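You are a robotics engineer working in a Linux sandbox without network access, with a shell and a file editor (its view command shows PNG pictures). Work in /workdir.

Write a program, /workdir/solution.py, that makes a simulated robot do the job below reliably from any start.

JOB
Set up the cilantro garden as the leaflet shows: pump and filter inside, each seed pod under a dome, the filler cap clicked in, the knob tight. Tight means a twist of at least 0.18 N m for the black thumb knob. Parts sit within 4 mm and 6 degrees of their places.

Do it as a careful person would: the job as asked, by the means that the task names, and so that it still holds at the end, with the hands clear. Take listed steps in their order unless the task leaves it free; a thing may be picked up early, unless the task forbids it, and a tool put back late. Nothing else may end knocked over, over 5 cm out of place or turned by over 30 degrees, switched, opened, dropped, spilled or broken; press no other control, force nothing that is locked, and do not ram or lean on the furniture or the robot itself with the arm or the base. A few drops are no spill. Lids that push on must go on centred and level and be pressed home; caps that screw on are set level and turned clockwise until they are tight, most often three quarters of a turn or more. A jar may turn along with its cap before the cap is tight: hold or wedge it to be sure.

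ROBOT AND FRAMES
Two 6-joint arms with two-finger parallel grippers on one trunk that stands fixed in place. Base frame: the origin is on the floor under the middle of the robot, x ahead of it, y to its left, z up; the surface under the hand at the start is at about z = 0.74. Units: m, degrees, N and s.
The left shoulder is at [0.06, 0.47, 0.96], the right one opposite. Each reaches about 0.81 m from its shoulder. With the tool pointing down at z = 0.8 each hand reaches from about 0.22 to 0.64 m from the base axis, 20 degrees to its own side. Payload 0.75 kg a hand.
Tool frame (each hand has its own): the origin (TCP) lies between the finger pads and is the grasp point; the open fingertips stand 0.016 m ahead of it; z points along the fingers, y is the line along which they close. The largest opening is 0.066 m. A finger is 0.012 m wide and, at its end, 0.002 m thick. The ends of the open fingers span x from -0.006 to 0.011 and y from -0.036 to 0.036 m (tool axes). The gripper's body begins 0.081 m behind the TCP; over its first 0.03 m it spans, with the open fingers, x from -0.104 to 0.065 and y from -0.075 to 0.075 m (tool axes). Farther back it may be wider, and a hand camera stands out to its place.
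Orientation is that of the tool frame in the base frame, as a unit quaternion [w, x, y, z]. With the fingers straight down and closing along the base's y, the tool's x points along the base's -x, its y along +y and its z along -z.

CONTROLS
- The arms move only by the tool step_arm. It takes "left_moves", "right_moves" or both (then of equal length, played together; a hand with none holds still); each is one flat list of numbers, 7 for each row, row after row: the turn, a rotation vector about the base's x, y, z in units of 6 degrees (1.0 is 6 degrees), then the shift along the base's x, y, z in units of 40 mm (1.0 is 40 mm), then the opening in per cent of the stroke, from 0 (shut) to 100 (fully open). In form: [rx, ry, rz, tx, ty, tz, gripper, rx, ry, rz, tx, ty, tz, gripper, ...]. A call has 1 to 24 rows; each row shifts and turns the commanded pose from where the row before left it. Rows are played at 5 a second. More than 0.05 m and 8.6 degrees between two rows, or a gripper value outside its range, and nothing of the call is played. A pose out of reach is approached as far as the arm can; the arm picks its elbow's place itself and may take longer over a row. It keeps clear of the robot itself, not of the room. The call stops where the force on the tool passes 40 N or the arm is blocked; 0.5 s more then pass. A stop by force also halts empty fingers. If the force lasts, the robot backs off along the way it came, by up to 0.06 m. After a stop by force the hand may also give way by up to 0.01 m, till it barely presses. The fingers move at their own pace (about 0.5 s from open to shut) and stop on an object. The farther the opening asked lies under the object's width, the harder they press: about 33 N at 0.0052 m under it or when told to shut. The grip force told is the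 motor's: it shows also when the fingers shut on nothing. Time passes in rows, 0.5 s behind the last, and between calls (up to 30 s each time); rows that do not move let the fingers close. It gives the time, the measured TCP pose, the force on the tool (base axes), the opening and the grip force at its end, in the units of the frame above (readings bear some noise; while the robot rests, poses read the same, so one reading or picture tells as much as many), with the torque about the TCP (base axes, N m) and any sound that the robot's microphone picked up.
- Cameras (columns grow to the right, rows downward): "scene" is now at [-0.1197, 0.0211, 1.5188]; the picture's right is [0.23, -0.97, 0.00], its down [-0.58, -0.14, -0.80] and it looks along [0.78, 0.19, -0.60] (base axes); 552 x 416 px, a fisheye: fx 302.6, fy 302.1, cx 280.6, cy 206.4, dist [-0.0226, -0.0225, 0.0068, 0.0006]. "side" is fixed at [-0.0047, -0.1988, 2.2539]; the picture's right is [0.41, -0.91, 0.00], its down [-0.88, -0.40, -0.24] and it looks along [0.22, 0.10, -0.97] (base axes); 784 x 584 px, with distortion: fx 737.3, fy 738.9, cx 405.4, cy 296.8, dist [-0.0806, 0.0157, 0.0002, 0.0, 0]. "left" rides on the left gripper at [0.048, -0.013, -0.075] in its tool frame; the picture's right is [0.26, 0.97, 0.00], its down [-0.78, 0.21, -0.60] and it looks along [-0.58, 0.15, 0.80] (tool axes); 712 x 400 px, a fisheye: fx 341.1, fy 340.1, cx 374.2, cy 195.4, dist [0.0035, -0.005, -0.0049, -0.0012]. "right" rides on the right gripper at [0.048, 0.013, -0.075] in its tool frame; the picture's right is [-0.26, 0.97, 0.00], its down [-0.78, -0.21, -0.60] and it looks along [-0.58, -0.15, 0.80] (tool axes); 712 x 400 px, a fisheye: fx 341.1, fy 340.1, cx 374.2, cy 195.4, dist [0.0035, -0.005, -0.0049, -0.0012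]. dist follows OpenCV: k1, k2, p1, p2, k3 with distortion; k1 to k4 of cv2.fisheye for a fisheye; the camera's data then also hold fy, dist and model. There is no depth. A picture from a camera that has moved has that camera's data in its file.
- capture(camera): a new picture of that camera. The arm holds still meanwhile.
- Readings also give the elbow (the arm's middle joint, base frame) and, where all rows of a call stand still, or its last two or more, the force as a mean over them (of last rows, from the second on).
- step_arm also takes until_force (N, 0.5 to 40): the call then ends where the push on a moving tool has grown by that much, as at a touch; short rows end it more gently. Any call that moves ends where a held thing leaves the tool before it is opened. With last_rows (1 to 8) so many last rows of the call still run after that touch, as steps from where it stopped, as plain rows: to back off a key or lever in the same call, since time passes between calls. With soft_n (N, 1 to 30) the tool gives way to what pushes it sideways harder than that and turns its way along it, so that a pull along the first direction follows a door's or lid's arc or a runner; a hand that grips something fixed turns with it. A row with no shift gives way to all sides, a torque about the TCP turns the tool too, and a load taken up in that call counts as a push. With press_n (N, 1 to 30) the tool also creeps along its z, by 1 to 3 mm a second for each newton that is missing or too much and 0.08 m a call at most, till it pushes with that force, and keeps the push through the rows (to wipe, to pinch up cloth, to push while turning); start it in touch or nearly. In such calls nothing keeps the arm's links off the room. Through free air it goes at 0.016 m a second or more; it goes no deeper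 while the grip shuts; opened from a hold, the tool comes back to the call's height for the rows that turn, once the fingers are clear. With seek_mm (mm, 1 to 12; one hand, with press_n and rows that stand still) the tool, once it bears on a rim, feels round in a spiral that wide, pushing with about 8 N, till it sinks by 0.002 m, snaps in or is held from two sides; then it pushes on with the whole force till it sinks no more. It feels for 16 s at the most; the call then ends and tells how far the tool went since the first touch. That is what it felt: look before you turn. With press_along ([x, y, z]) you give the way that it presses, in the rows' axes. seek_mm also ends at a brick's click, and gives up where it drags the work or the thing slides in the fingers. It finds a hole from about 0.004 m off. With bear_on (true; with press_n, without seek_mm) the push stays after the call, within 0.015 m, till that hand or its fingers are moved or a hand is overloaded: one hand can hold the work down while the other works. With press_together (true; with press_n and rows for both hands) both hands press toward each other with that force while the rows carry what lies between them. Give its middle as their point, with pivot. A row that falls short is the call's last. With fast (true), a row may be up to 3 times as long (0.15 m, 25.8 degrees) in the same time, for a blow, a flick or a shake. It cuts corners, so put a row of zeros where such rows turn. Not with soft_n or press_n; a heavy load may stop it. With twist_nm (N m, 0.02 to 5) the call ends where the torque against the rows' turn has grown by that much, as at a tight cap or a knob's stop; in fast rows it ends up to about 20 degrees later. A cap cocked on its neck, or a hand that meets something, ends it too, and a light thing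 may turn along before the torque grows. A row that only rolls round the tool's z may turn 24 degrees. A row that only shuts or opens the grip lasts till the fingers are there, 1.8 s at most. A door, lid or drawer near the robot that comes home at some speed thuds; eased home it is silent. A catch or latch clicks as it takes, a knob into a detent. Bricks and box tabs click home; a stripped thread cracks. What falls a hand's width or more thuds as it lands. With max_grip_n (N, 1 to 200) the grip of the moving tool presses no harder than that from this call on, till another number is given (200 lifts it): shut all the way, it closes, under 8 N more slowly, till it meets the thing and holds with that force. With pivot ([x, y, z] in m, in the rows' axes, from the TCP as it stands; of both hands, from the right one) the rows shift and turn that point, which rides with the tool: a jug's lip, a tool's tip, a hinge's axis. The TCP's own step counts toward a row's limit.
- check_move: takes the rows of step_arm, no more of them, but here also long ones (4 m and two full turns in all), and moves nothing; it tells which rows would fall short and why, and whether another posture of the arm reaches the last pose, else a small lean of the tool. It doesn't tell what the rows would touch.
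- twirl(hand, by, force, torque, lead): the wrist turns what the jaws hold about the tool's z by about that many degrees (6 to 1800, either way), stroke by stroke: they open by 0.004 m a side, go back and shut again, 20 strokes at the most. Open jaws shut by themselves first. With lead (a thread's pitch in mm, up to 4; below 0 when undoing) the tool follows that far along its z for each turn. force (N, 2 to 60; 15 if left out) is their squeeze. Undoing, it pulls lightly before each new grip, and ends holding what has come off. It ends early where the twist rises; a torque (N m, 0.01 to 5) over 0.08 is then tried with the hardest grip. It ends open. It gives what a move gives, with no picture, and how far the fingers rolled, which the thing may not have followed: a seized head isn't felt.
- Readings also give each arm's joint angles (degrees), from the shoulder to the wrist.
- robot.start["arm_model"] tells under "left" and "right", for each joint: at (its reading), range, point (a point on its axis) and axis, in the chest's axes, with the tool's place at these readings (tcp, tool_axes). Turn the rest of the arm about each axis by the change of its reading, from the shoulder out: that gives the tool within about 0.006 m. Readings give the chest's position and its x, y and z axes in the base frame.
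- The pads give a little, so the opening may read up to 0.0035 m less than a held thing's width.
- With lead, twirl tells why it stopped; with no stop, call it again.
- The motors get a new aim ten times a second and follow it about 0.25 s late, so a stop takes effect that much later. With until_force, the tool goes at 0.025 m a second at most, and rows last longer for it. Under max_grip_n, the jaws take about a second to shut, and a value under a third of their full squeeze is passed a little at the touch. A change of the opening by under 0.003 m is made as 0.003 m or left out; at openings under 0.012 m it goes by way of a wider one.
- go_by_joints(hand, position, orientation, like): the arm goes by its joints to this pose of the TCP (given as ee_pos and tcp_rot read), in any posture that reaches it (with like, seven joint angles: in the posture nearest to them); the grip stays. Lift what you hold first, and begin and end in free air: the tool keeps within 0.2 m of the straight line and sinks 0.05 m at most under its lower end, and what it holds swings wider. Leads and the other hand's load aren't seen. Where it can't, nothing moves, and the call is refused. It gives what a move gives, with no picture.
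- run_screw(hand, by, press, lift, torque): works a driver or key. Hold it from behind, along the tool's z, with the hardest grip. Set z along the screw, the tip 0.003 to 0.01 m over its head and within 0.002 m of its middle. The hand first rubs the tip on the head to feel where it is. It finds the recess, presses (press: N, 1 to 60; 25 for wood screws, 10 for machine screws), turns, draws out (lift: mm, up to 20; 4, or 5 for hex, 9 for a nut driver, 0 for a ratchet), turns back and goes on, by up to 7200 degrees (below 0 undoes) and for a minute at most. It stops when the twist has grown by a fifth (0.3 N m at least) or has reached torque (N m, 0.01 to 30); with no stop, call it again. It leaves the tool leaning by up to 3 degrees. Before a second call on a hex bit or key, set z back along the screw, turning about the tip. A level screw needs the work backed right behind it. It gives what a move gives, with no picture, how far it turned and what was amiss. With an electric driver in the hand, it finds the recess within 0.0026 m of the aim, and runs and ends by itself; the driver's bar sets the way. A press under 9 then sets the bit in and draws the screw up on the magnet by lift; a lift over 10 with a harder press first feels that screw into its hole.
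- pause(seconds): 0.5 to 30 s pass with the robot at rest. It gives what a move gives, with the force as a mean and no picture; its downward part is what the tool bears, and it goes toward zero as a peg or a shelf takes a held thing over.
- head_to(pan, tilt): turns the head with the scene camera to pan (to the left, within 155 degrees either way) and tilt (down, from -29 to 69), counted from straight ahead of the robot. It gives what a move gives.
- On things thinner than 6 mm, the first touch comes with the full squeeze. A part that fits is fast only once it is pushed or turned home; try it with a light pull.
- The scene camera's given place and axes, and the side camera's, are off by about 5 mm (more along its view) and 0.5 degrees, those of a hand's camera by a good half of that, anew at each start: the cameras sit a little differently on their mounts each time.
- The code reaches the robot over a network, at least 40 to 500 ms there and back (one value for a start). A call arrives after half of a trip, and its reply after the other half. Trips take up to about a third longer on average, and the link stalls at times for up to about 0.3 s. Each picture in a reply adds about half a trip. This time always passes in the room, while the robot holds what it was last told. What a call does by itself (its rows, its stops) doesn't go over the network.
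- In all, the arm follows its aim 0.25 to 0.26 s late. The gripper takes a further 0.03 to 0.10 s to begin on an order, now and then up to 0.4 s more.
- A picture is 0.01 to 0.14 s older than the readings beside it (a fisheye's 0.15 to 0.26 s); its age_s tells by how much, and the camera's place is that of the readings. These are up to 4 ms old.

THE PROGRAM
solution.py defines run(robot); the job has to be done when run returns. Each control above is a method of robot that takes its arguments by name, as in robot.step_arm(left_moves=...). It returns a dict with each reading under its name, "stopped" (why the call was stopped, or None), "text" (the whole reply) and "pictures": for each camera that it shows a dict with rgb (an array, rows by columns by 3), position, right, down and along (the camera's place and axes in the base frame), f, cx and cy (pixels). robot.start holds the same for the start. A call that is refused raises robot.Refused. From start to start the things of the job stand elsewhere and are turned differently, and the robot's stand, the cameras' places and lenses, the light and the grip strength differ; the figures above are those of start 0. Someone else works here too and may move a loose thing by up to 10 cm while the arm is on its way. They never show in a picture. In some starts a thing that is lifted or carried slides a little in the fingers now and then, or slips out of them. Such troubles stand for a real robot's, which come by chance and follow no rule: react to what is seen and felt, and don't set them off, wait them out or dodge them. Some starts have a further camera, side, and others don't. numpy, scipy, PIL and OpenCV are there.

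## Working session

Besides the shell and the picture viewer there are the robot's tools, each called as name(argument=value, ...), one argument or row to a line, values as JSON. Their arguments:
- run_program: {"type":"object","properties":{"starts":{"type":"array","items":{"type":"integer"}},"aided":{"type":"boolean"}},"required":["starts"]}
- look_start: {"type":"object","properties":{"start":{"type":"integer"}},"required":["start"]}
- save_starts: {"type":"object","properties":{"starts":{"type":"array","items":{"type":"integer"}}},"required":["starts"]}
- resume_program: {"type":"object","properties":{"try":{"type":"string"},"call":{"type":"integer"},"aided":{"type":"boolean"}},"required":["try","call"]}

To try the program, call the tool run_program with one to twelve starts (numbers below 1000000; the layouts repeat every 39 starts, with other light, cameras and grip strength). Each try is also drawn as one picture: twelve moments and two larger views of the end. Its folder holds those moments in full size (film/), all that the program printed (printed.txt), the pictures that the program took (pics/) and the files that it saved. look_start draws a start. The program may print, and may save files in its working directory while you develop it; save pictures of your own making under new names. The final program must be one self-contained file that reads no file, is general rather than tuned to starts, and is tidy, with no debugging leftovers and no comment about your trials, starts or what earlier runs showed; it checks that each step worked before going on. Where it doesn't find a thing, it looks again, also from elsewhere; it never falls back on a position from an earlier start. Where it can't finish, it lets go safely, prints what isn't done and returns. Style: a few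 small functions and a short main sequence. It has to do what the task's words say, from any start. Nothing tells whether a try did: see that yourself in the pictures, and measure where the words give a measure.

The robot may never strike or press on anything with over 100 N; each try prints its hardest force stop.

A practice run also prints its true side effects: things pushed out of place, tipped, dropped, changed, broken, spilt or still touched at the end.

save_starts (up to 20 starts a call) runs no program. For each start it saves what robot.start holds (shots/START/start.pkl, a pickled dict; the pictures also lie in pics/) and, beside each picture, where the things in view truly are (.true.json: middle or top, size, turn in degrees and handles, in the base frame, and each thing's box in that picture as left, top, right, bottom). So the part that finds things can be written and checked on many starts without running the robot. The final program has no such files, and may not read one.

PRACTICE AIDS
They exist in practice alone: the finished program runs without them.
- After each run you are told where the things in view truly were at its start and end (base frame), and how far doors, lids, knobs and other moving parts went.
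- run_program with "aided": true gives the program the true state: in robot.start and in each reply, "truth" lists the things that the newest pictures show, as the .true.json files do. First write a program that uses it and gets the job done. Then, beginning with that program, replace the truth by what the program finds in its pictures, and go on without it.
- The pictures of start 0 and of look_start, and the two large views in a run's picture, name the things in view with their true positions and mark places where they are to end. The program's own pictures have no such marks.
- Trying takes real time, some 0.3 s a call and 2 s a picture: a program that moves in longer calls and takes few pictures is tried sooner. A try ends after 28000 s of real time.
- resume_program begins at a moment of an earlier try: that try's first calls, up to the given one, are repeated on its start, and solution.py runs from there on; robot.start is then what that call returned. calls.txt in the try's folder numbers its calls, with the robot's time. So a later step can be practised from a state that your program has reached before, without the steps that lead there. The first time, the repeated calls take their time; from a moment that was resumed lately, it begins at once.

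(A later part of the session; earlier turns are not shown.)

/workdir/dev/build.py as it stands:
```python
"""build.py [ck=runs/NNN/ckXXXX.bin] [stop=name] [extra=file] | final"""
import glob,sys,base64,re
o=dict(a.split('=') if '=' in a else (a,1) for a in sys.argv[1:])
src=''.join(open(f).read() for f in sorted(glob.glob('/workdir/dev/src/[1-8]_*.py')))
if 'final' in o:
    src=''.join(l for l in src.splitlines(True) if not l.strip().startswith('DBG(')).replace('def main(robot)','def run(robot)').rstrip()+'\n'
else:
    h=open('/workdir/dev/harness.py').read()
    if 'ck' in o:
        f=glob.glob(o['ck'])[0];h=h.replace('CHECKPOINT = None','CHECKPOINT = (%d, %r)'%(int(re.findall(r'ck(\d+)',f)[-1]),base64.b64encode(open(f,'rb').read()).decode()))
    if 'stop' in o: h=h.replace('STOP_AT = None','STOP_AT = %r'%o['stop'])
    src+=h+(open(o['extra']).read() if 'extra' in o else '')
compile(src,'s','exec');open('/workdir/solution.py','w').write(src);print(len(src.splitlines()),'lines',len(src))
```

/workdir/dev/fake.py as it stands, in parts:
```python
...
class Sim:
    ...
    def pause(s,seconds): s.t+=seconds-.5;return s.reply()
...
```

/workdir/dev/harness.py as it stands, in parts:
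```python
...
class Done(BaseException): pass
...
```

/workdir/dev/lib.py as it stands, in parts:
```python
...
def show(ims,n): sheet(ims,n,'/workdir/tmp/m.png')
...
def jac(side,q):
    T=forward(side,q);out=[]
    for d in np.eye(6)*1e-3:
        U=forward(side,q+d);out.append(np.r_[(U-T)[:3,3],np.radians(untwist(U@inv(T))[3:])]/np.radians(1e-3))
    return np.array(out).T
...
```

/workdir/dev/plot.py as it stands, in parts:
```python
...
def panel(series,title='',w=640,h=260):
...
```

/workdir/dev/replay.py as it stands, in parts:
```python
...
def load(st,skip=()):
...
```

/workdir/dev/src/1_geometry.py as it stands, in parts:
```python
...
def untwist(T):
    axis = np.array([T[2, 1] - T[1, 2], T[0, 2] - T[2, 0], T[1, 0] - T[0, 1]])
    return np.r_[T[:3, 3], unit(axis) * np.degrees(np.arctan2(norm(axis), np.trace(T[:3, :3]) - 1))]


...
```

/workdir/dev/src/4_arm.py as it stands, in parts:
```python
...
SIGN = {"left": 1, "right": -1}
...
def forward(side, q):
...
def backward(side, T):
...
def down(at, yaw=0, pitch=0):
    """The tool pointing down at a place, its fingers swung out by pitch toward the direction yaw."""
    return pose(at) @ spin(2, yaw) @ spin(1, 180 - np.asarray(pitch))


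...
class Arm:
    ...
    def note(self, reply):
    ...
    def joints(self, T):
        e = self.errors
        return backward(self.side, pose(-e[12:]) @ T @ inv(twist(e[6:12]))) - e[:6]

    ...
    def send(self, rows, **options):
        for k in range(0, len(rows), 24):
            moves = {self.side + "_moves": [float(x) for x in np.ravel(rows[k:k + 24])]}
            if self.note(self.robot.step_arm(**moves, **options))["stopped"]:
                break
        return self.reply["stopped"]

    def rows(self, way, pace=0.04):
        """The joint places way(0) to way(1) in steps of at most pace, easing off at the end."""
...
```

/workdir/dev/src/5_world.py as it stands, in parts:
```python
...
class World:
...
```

View /workdir/tmp/m.png

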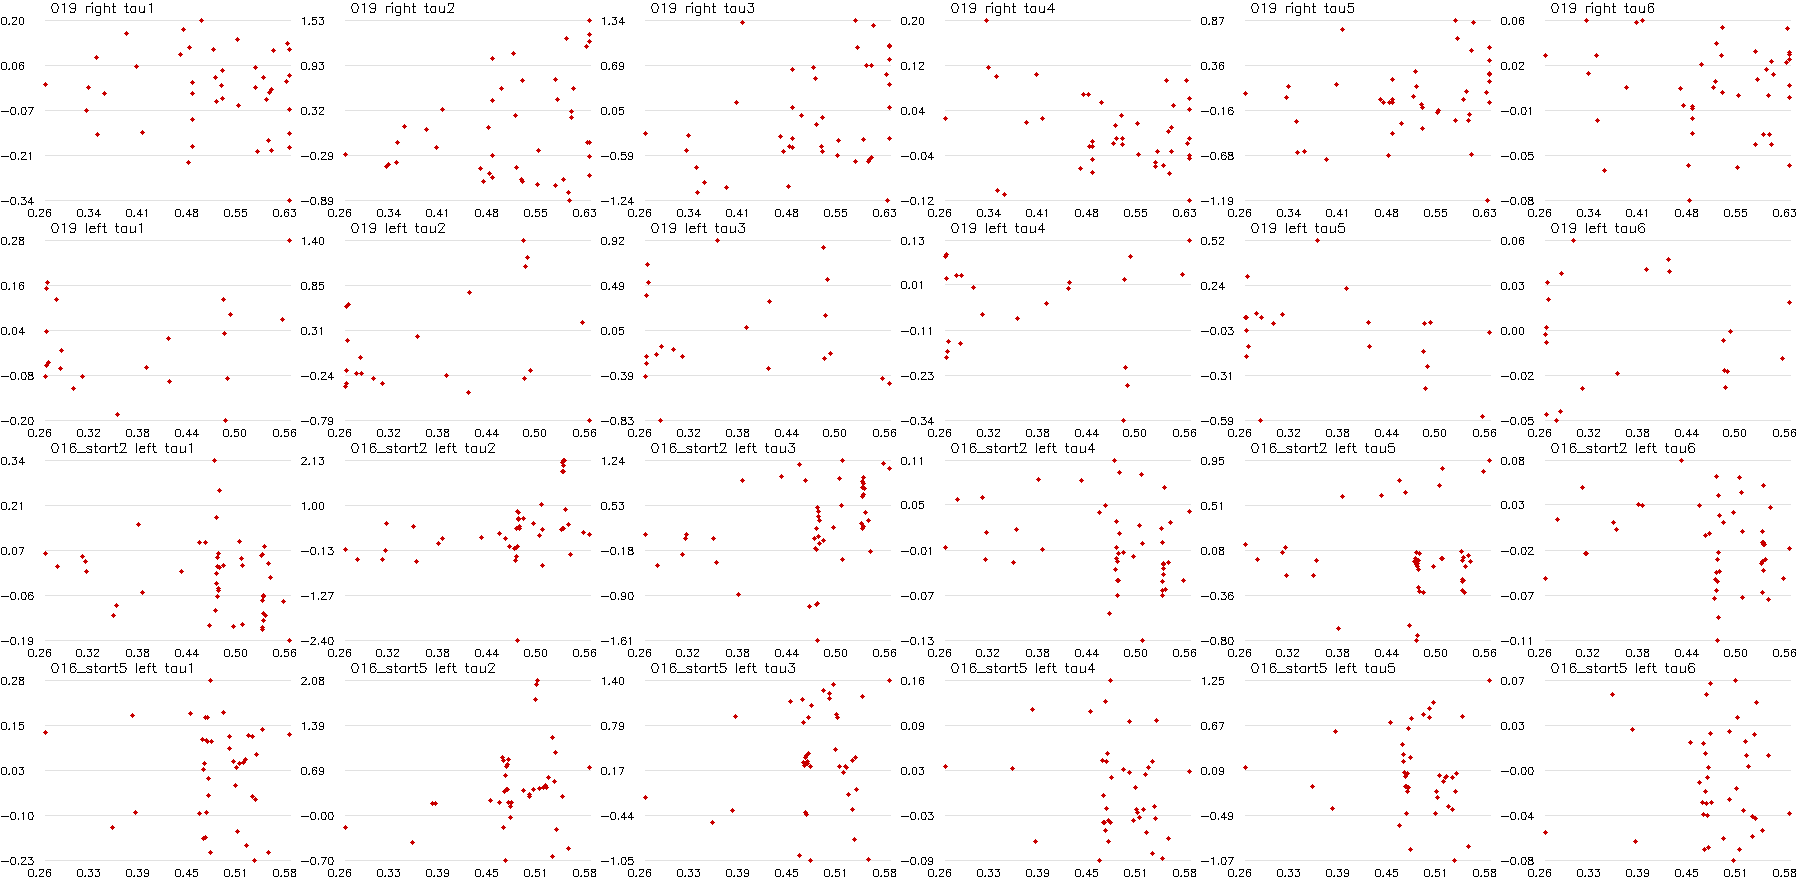

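```bash
. ~/.env; cd /workdir/dev; cat > x.py <<'EOF'

def main(robot):
    global FRICTION
    world = World(robot); rng = np.random.default_rng(1); out = []
    FRICTION = FRICTION * 0
    for arm in world.arms: arm.q0 = arm.q.copy(); arm.aim = forward(arm.side, arm.q)
    def go(arm, q, count, tag):
        qa = backward(arm.side, arm.aim); rows = []
        for t in np.arange(1, count + 1) / count:
            new = forward(arm.side, qa + (q - qa) * t)
            rows.append([*untwist(new @ inv(arm.aim))[3:] / 6, *(new - arm.aim)[:3, 3] / 0.04, 100]); arm.aim = new
        before = arm.q; arm.send(rows); r = arm.reply; q1 = arm.q
        if tag == 'wait': arm.note(robot.pause(seconds=0.6)); r = arm.reply
        out.append(dict(side=arm.side, tag=tag, aim=q, aim0=qa, before=before, q=q1, q2=arm.q, F=r[arm.side + '_force'], T=r[arm.side + '_torque'], count=count))
    for arm in world.arms: go(arm, arm.joints(down((0.25, 0.42 * SIGN[arm.side], 1.1))), 16, 'far')
    for arm in world.arms:
        s = SIGN[arm.side]
        for T in (down((0.3, 0.4 * s, 0.92), 0, 0), down((0.33, 0.1 * s, 0.92), -55 * s, 0), down((0.33, -0.15 * s, 0.92), -66 * s, 30)):
            q0 = arm.joints(T); go(arm, q0, 16, 'far')
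            for k in range(14):
                d = rng.choice([-1, 1], 6) * rng.uniform(0.6, 1.6, 6)
                go(arm, q0 + d, (1, 4)[k % 2], 'wait' if k % 5 == 0 else 'near')
        go(arm, arm.joints(down((0.25, 0.42 * s, 1.1))), 20, 'far')
    pickle.dump(out, open('probe.pkl', 'wb')); raise Done()
EOF
python build.py extra=x.py
```

```text
1630 lines 82305
```

run_program(
  starts=[9,2,5],
  aided=true,
)

```text
start 9: the program ran to its end; ended at 157 s after 112 calls; force stops 0; side effects: none; picture: runs/020_start9/film.png
truly, at the start (base frame, m): garden tank middle [0.427, 0.03, 0.78], turned -90.0 degrees; water pump middle [0.633, 0.193, 0.762], turned -51.0 degrees; blue filter middle [0.228, 0.486, 0.759], turned 164.0 degrees; green deck middle [0.249, 0.027, 0.755], turned -95.0 degrees; net basket middle [0.453, -0.238, 0.762], turned -133.0 degrees; cilantro seed pod middle [0.388, -0.378, 0.764], turned -36.0 degrees; clear dome middle [0.569, -0.04, 0.759], turned -158.0 degrees; net basket middle [0.544, -0.423, 0.762], turned -66.0 degrees; cilantro seed pod middle [0.472, -0.161, 0.764], turned -2.0 degrees; clear dome middle [0.265, -0.349, 0.759], turned 147.0 degrees; net basket middle [0.49, -0.345, 0.762], turned -137.0 degrees; cilantro seed pod middle [0.55, -0.131, 0.764], turned 22.0 degrees; clear dome middle [0.373, -0.231, 0.759], turned -66.0 degrees; net basket middle [0.39, -0.505, 0.762], turned 77.0 degrees; cilantro seed pod middle [0.412, -0.154, 0.764], turned -168.0 degrees; clear dome middle [0.291, -0.223, 0.759], turned -69.0 degrees
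truly, at the end (base frame, m): garden tank middle [0.427, 0.03, 0.78], turned -90.0 degrees; water pump middle [0.633, 0.193, 0.762], turned -51.0 degrees; blue filter middle [0.228, 0.486, 0.759], turned 164.0 degrees; green deck middle [0.249, 0.027, 0.755], turned -95.0 degrees; net basket middle [0.453, -0.238, 0.762], turned -133.0 degrees; cilantro seed pod middle [0.388, -0.378, 0.764], turned -36.0 degrees; clear dome middle [0.569, -0.04, 0.759], turned -158.0 degrees; net basket middle [0.544, -0.423, 0.762], turned -66.0 degrees; cilantro seed pod middle [0.472, -0.161, 0.764], turned -2.0 degrees; clear dome middle [0.265, -0.349, 0.759], turned 147.0 degrees; net basket middle [0.49, -0.345, 0.762], turned -137.0 degrees; cilantro seed pod middle [0.55, -0.131, 0.764], turned 22.0 degrees; clear dome middle [0.373, -0.231, 0.759], turned -66.0 degrees; net basket middle [0.39, -0.505, 0.762], turned 77.0 degrees; cilantro seed pod middle [0.412, -0.154, 0.764], turned -168.0 degrees; clear dome middle [0.291, -0.223, 0.759], turned -69.0 degrees

start 2: the program ran to its end; ended at 154 s after 112 calls; force stops 0; side effects: none; picture: runs/020_start2/film.png
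truly, at the start (base frame, m): garden tank middle [0.59, 0.084, 0.78], turned 97.0 degrees; water pump middle [0.406, 0.168, 0.762], turned 151.0 degrees; blue filter middle [0.294, 0.364, 0.759], turned 95.0 degrees; green deck middle [0.301, 0.114, 0.755], turned -88.0 degrees; net basket middle [0.483, -0.367, 0.762], turned -166.0 degrees; cilantro seed pod middle [0.534, -0.442, 0.764], turned -130.0 degrees; clear dome middle [0.627, -0.169, 0.759], turned 68.0 degrees; net basket middle [0.556, -0.364, 0.762], turned 65.0 degrees; cilantro seed pod middle [0.658, -0.245, 0.764], turned 80.0 degrees; clear dome middle [0.524, -0.238, 0.759], turned 145.0 degrees; net basket middle [0.331, -0.108, 0.762], turned -127.0 degrees; cilantro seed pod middle [0.248, -0.126, 0.764], turned -78.0 degrees; clear dome middle [0.337, -0.334, 0.759], turned 48.0 degrees; net basket middle [0.447, -0.135, 0.762], turned 56.0 degrees; cilantro seed pod middle [0.552, -0.164, 0.764], turned 17.0 degrees; clear dome middle [0.408, 0.039, 0.759], turned -8.0 degrees
truly, at the end (base frame, m): garden tank middle [0.59, 0.084, 0.78], turned 97.0 degrees; water pump middle [0.406, 0.168, 0.762], turned 151.0 degrees; blue filter middle [0.294, 0.364, 0.759], turned 95.0 degrees; green deck middle [0.301, 0.114, 0.755], turned -88.0 degrees; net basket middle [0.483, -0.367, 0.762], turned -166.0 degrees; cilantro seed pod middle [0.534, -0.442, 0.764], turned -130.0 degrees; clear dome middle [0.627, -0.169, 0.759], turned 68.0 degrees; net basket middle [0.556, -0.364, 0.762], turned 65.0 degrees; cilantro seed pod middle [0.658, -0.245, 0.764], turned 80.0 degrees; clear dome middle [0.524, -0.238, 0.759], turned 145.0 degrees; net basket middle [0.331, -0.108, 0.762],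 turned -127.0 degrees; cilantro seed pod middle [0.248, -0.126, 0.764], turned -78.0 degrees; clear dome middle [0.337, -0.334, 0.759], turned 48.0 degrees; net basket middle [0.447, -0.135, 0.762], turned 56.0 degrees; cilantro seed pod middle [0.552, -0.164, 0.764], turned 17.0 degrees; clear dome middle [0.408, 0.039, 0.759], turned -8.0 degrees

start 5: the program ran to its end; ended at 162 s after 112 calls; force stops 0; side effects: none; picture: runs/020_start5/film.png
truly, at the start (base frame, m): garden tank middle [0.584, 0.098, 0.78], turned -142.0 degrees; water pump middle [0.64, 0.347, 0.762], turned 179.0 degrees; blue filter middle [0.369, 0.315, 0.759], turned 12.0 degrees; green deck middle [0.33, 0.055, 0.755], turned -83.0 degrees; net basket middle [0.379, -0.206, 0.762], turned -128.0 degrees; cilantro seed pod middle [0.431, -0.108, 0.764], turned -177.0 degrees; clear dome middle [0.586, -0.207, 0.759], turned -127.0 degrees; net basket middle [0.327, -0.37, 0.762], turned -59.0 degrees; cilantro seed pod middle [0.362, -0.131, 0.764], turned -37.0 degrees; clear dome middle [0.242, -0.28, 0.759], turned -17.0 degrees; net basket middle [0.426, -0.28, 0.762], turned -145.0 degrees; cilantro seed pod middle [0.594, -0.079, 0.764], turned -92.0 degrees; clear dome middle [0.598, -0.364, 0.759], turned 139.0 degrees; net basket middle [0.505, -0.268, 0.762], turned -20.0 degrees; cilantro seed pod middle [0.503, -0.172, 0.764], turned 136.0 degrees; clear dome middle [0.267, -0.146, 0.759], turned 158.0 degrees
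truly, at the end (base frame, m): garden tank middle [0.584, 0.098, 0.78], turned -142.0 degrees; water pump middle [0.64, 0.347, 0.762], turned 179.0 degrees; blue filter middle [0.369, 0.315, 0.759], turned 12.0 degrees; green deck middle [0.33, 0.055, 0.755], turned -83.0 degrees; net basket middle [0.379, -0.206, 0.762], turned -128.0 degrees; cilantro seed pod middle [0.431, -0.108, 0.764], turned -177.0 degrees; clear dome middle [0.586, -0.207, 0.759], turned -127.0 degrees; net basket middle [0.327, -0.37, 0.762], turned -59.0 degrees; cilantro seed pod middle [0.362, -0.131, 0.764], turned -37.0 degrees; clear dome middle [0.242, -0.28, 0.759], turned -17.0 degrees; net basket middle [0.426, -0.28, 0.762], turned -145.0 degrees; cilantro seed pod middle [0.594, -0.079, 0.764], turned -92.0 degrees; clear dome middle [0.598, -0.364, 0.759], turned 139.0 degrees; net basket middle [0.505, -0.268, 0.762], turned -20.0 degrees; cilantro seed pod middle [0.503, -0.172, 0.764], turned 136.0 degrees; clear dome middle [0.267, -0.146, 0.759], turned 158.0 degrees
```

```bash
. ~/.env; cd /workdir/dev; cat > a.py <<'EOF'
from lib import *
ims=[]
for st in (9,2,5):
    L=pickle.load(open(f'../runs/020_start{st}/probe.pkl','rb'))
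    for side in SIGN:
        R=[r for r in L if r['side']==side and r['tag']!='far']
        print(st,side,'creep',np.array([r['q2']-r['q'] for r in R if r['tag']=='wait']).std(0).round(2))
        for p in range(3):
            G=R[14*p:14*p+14];d=np.array([r['q']-r['before'] for r in G]);e=np.array([r['aim']-r['q'] for r in G])
            tau=np.array([jac(side,r['q2']).T@np.r_[r['F'],r['T']] for r in G])
            print('   ',' | '.join('%5.2f %5.2f ±%.2f'%(np.mean(e[d[:,j]>.3,j]),np.mean(e[d[:,j]<-.3,j]),np.std(np.r_[e[d[:,j]>.3,j]-np.mean(e[d[:,j]>.3,j]),e[d[:,j]<-.3,j]-np.mean(e[d[:,j]<-.3,j])])) for j in range(6)))
        if st!=5:
          for j in range(6):
            S=[]
            for p in range(3):
                G=R[14*p:14*p+14];S.append(([ (r['aim']-r['before'])[j] for r in G],[(r['aim']-r['q'])[j] for r in G],1))
            ims.append(panel(S,f'{st} {side} j{j+1}',w=300,h=220))
show(ims,6)
EOF
python a.py 2>/dev/null
```

```text
9 left creep [0.03 0.11 0.39 0.04 0.32 0.07]
     0.00 -0.69 ±0.17 |  1.52  0.71 ±0.13 |  0.49 -0.30 ±0.10 |  0.92  0.58 ±0.16 | -0.74 -1.10 ±0.12 | -0.44 -0.98 ±0.18
    -0.16 -0.71 ±0.09 |  0.66 -1.02 ±0.06 |  0.27 -0.65 ±0.19 |  1.20  0.86 ±0.13 | -0.23 -0.39 ±0.19 | -0.38 -0.97 ±0.19
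    -0.09 -0.63 ±0.07 | -0.17 -1.37 ±0.12 | -0.33  0.06 ±0.68 |  1.37  1.35 ±0.18 |  0.12 -0.36 ±0.50 | -0.81 -1.19 ±0.26
9 right creep [0.06 0.07 0.13 0.08 0.24 0.11]
     0.90  0.26 ±0.14 |  1.38  0.57 ±0.18 |  0.69 -0.28 ±0.13 | -0.80 -1.04 ±0.16 | -1.06 -1.26 ±0.10 |  1.40  1.12 ±0.17
     0.63  0.25 ±0.10 |  0.65 -1.08 ±0.06 |  0.16 -0.75 ±0.30 | -0.95 -1.29 ±0.09 | -0.40 -0.54 ±0.23 |  1.22  0.69 ±0.19
     0.39  0.10 ±0.04 |  0.23 -1.60 ±0.27 | -0.46 -0.84 ±0.58 | -1.31 -1.59 ±0.19 | -0.31  0.15 ±0.29 |  1.50  0.94 ±0.25
2 left creep [0.03 0.05 0.09 0.06 0.12 0.07]
    -0.31 -0.66 ±0.08 |  1.44  0.46 ±0.19 |  0.40 -0.15 ±0.17 |  1.12  0.72 ±0.09 | -0.75 -1.13 ±0.11 | -0.71 -1.27 ±0.24
    -0.20 -0.67 ±0.12 |  0.48 -0.91 ±0.12 | -0.07 -0.60 ±0.24 |  1.38  0.94 ±0.14 | -0.24 -0.45 ±0.18 | -0.43 -1.21 ±0.22
    -0.19 -0.49 ±0.11 |  0.22 -1.41 ±0.11 | -0.59 -0.99 ±0.57 |  1.65  1.22 ±0.19 |  0.13 -0.08 ±0.51 | -0.57 -1.40 ±0.13
2 right creep [0.03 0.12 0.19 0.12 0.14 0.11]
     0.93  0.16 ±0.14 |  1.39  0.50 ±0.25 |  0.38 -0.55 ±0.15 | -0.67 -0.78 ±0.15 | -0.89 -1.05 ±0.14 |  1.23  0.66 ±0.24
     0.71  0.16 ±0.07 |  0.45 -1.03 ±0.06 |  0.02 -0.85 ±0.18 | -0.90 -1.24 ±0.14 | -0.24 -0.37 ±0.16 |  0.95  0.23 ±0.16
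     0.36 -0.01 ±0.09 |  0.55 -1.18 ±0.27 | -1.29 -1.69 ±0.52 | -1.20 -1.37 ±0.27 |  0.65  0.34 ±0.39 |  1.31  0.54 ±0.23
5 left creep [0.04 0.08 0.09 0.06 0.12 0.09]
    -0.42 -1.07 ±0.07 |  1.58  0.63 ±0.15 |  0.28 -0.42 ±0.07 |  1.12  0.72 ±0.13 | -0.84 -1.16 ±0.10 | -0.72 -1.42 ±0.22
    -0.15 -0.77 ±0.07 |  0.67 -0.84 ±0.11 |  0.06 -0.74 ±0.21 |  1.26  0.95 ±0.12 | -0.44 -0.56 ±0.20 | -0.42 -1.04 ±0.16
    -0.10 -0.68 ±0.06 |  0.48 -1.47 ±0.16 | -0.79 -1.28 ±0.55 |  1.64  1.32 ±0.16 |  0.31 -0.09 ±0.50 | -0.85 -1.42 ±0.16
5 right creep [0.06 0.11 0.09 0.13 0.15 0.11]
     0.71 -0.11 ±0.13 |  1.37  0.58 ±0.17 |  0.48 -0.37 ±0.07 | -0.54 -1.01 ±0.18 | -0.80 -1.00 ±0.19 |  0.76  0.67 ±0.14
     0.59  0.16 ±0.08 |  0.40 -1.34 ±0.05 |  0.34 -0.21 ±0.24 | -0.84 -1.30 ±0.12 | -0.53 -0.49 ±0.24 |  1.04  0.58 ±0.22
     0.43  0.01 ±0.11 | -0.44 -2.24 ±0.11 |  0.54  0.25 ±0.36 | -1.18 -1.44 ±0.19 | -0.48 -0.50 ±0.27 |  1.16  0.68 ±0.25
```

View /workdir/tmp/m.png

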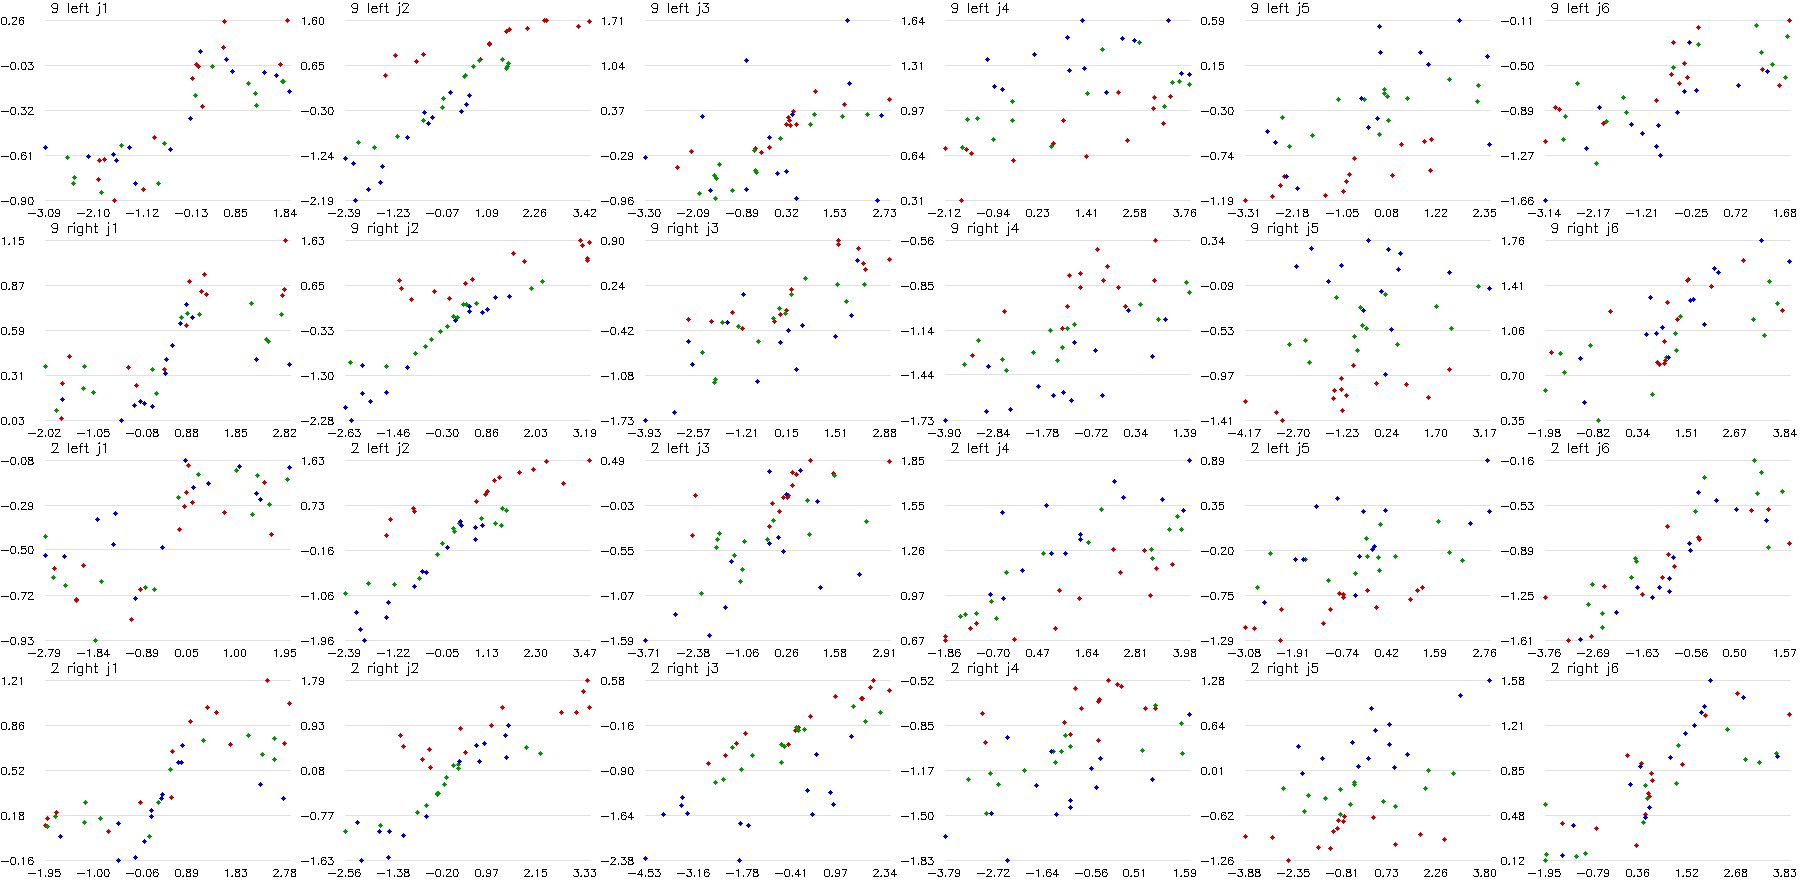

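```bash
. ~/.env; cd /workdir/dev; python sh.py 019_start9 391 398 405 413 416 439 469 472 481 488 501 509 532 544 554 388 s=2.6 c=440x400 k=4
```

```text
(no output)
```

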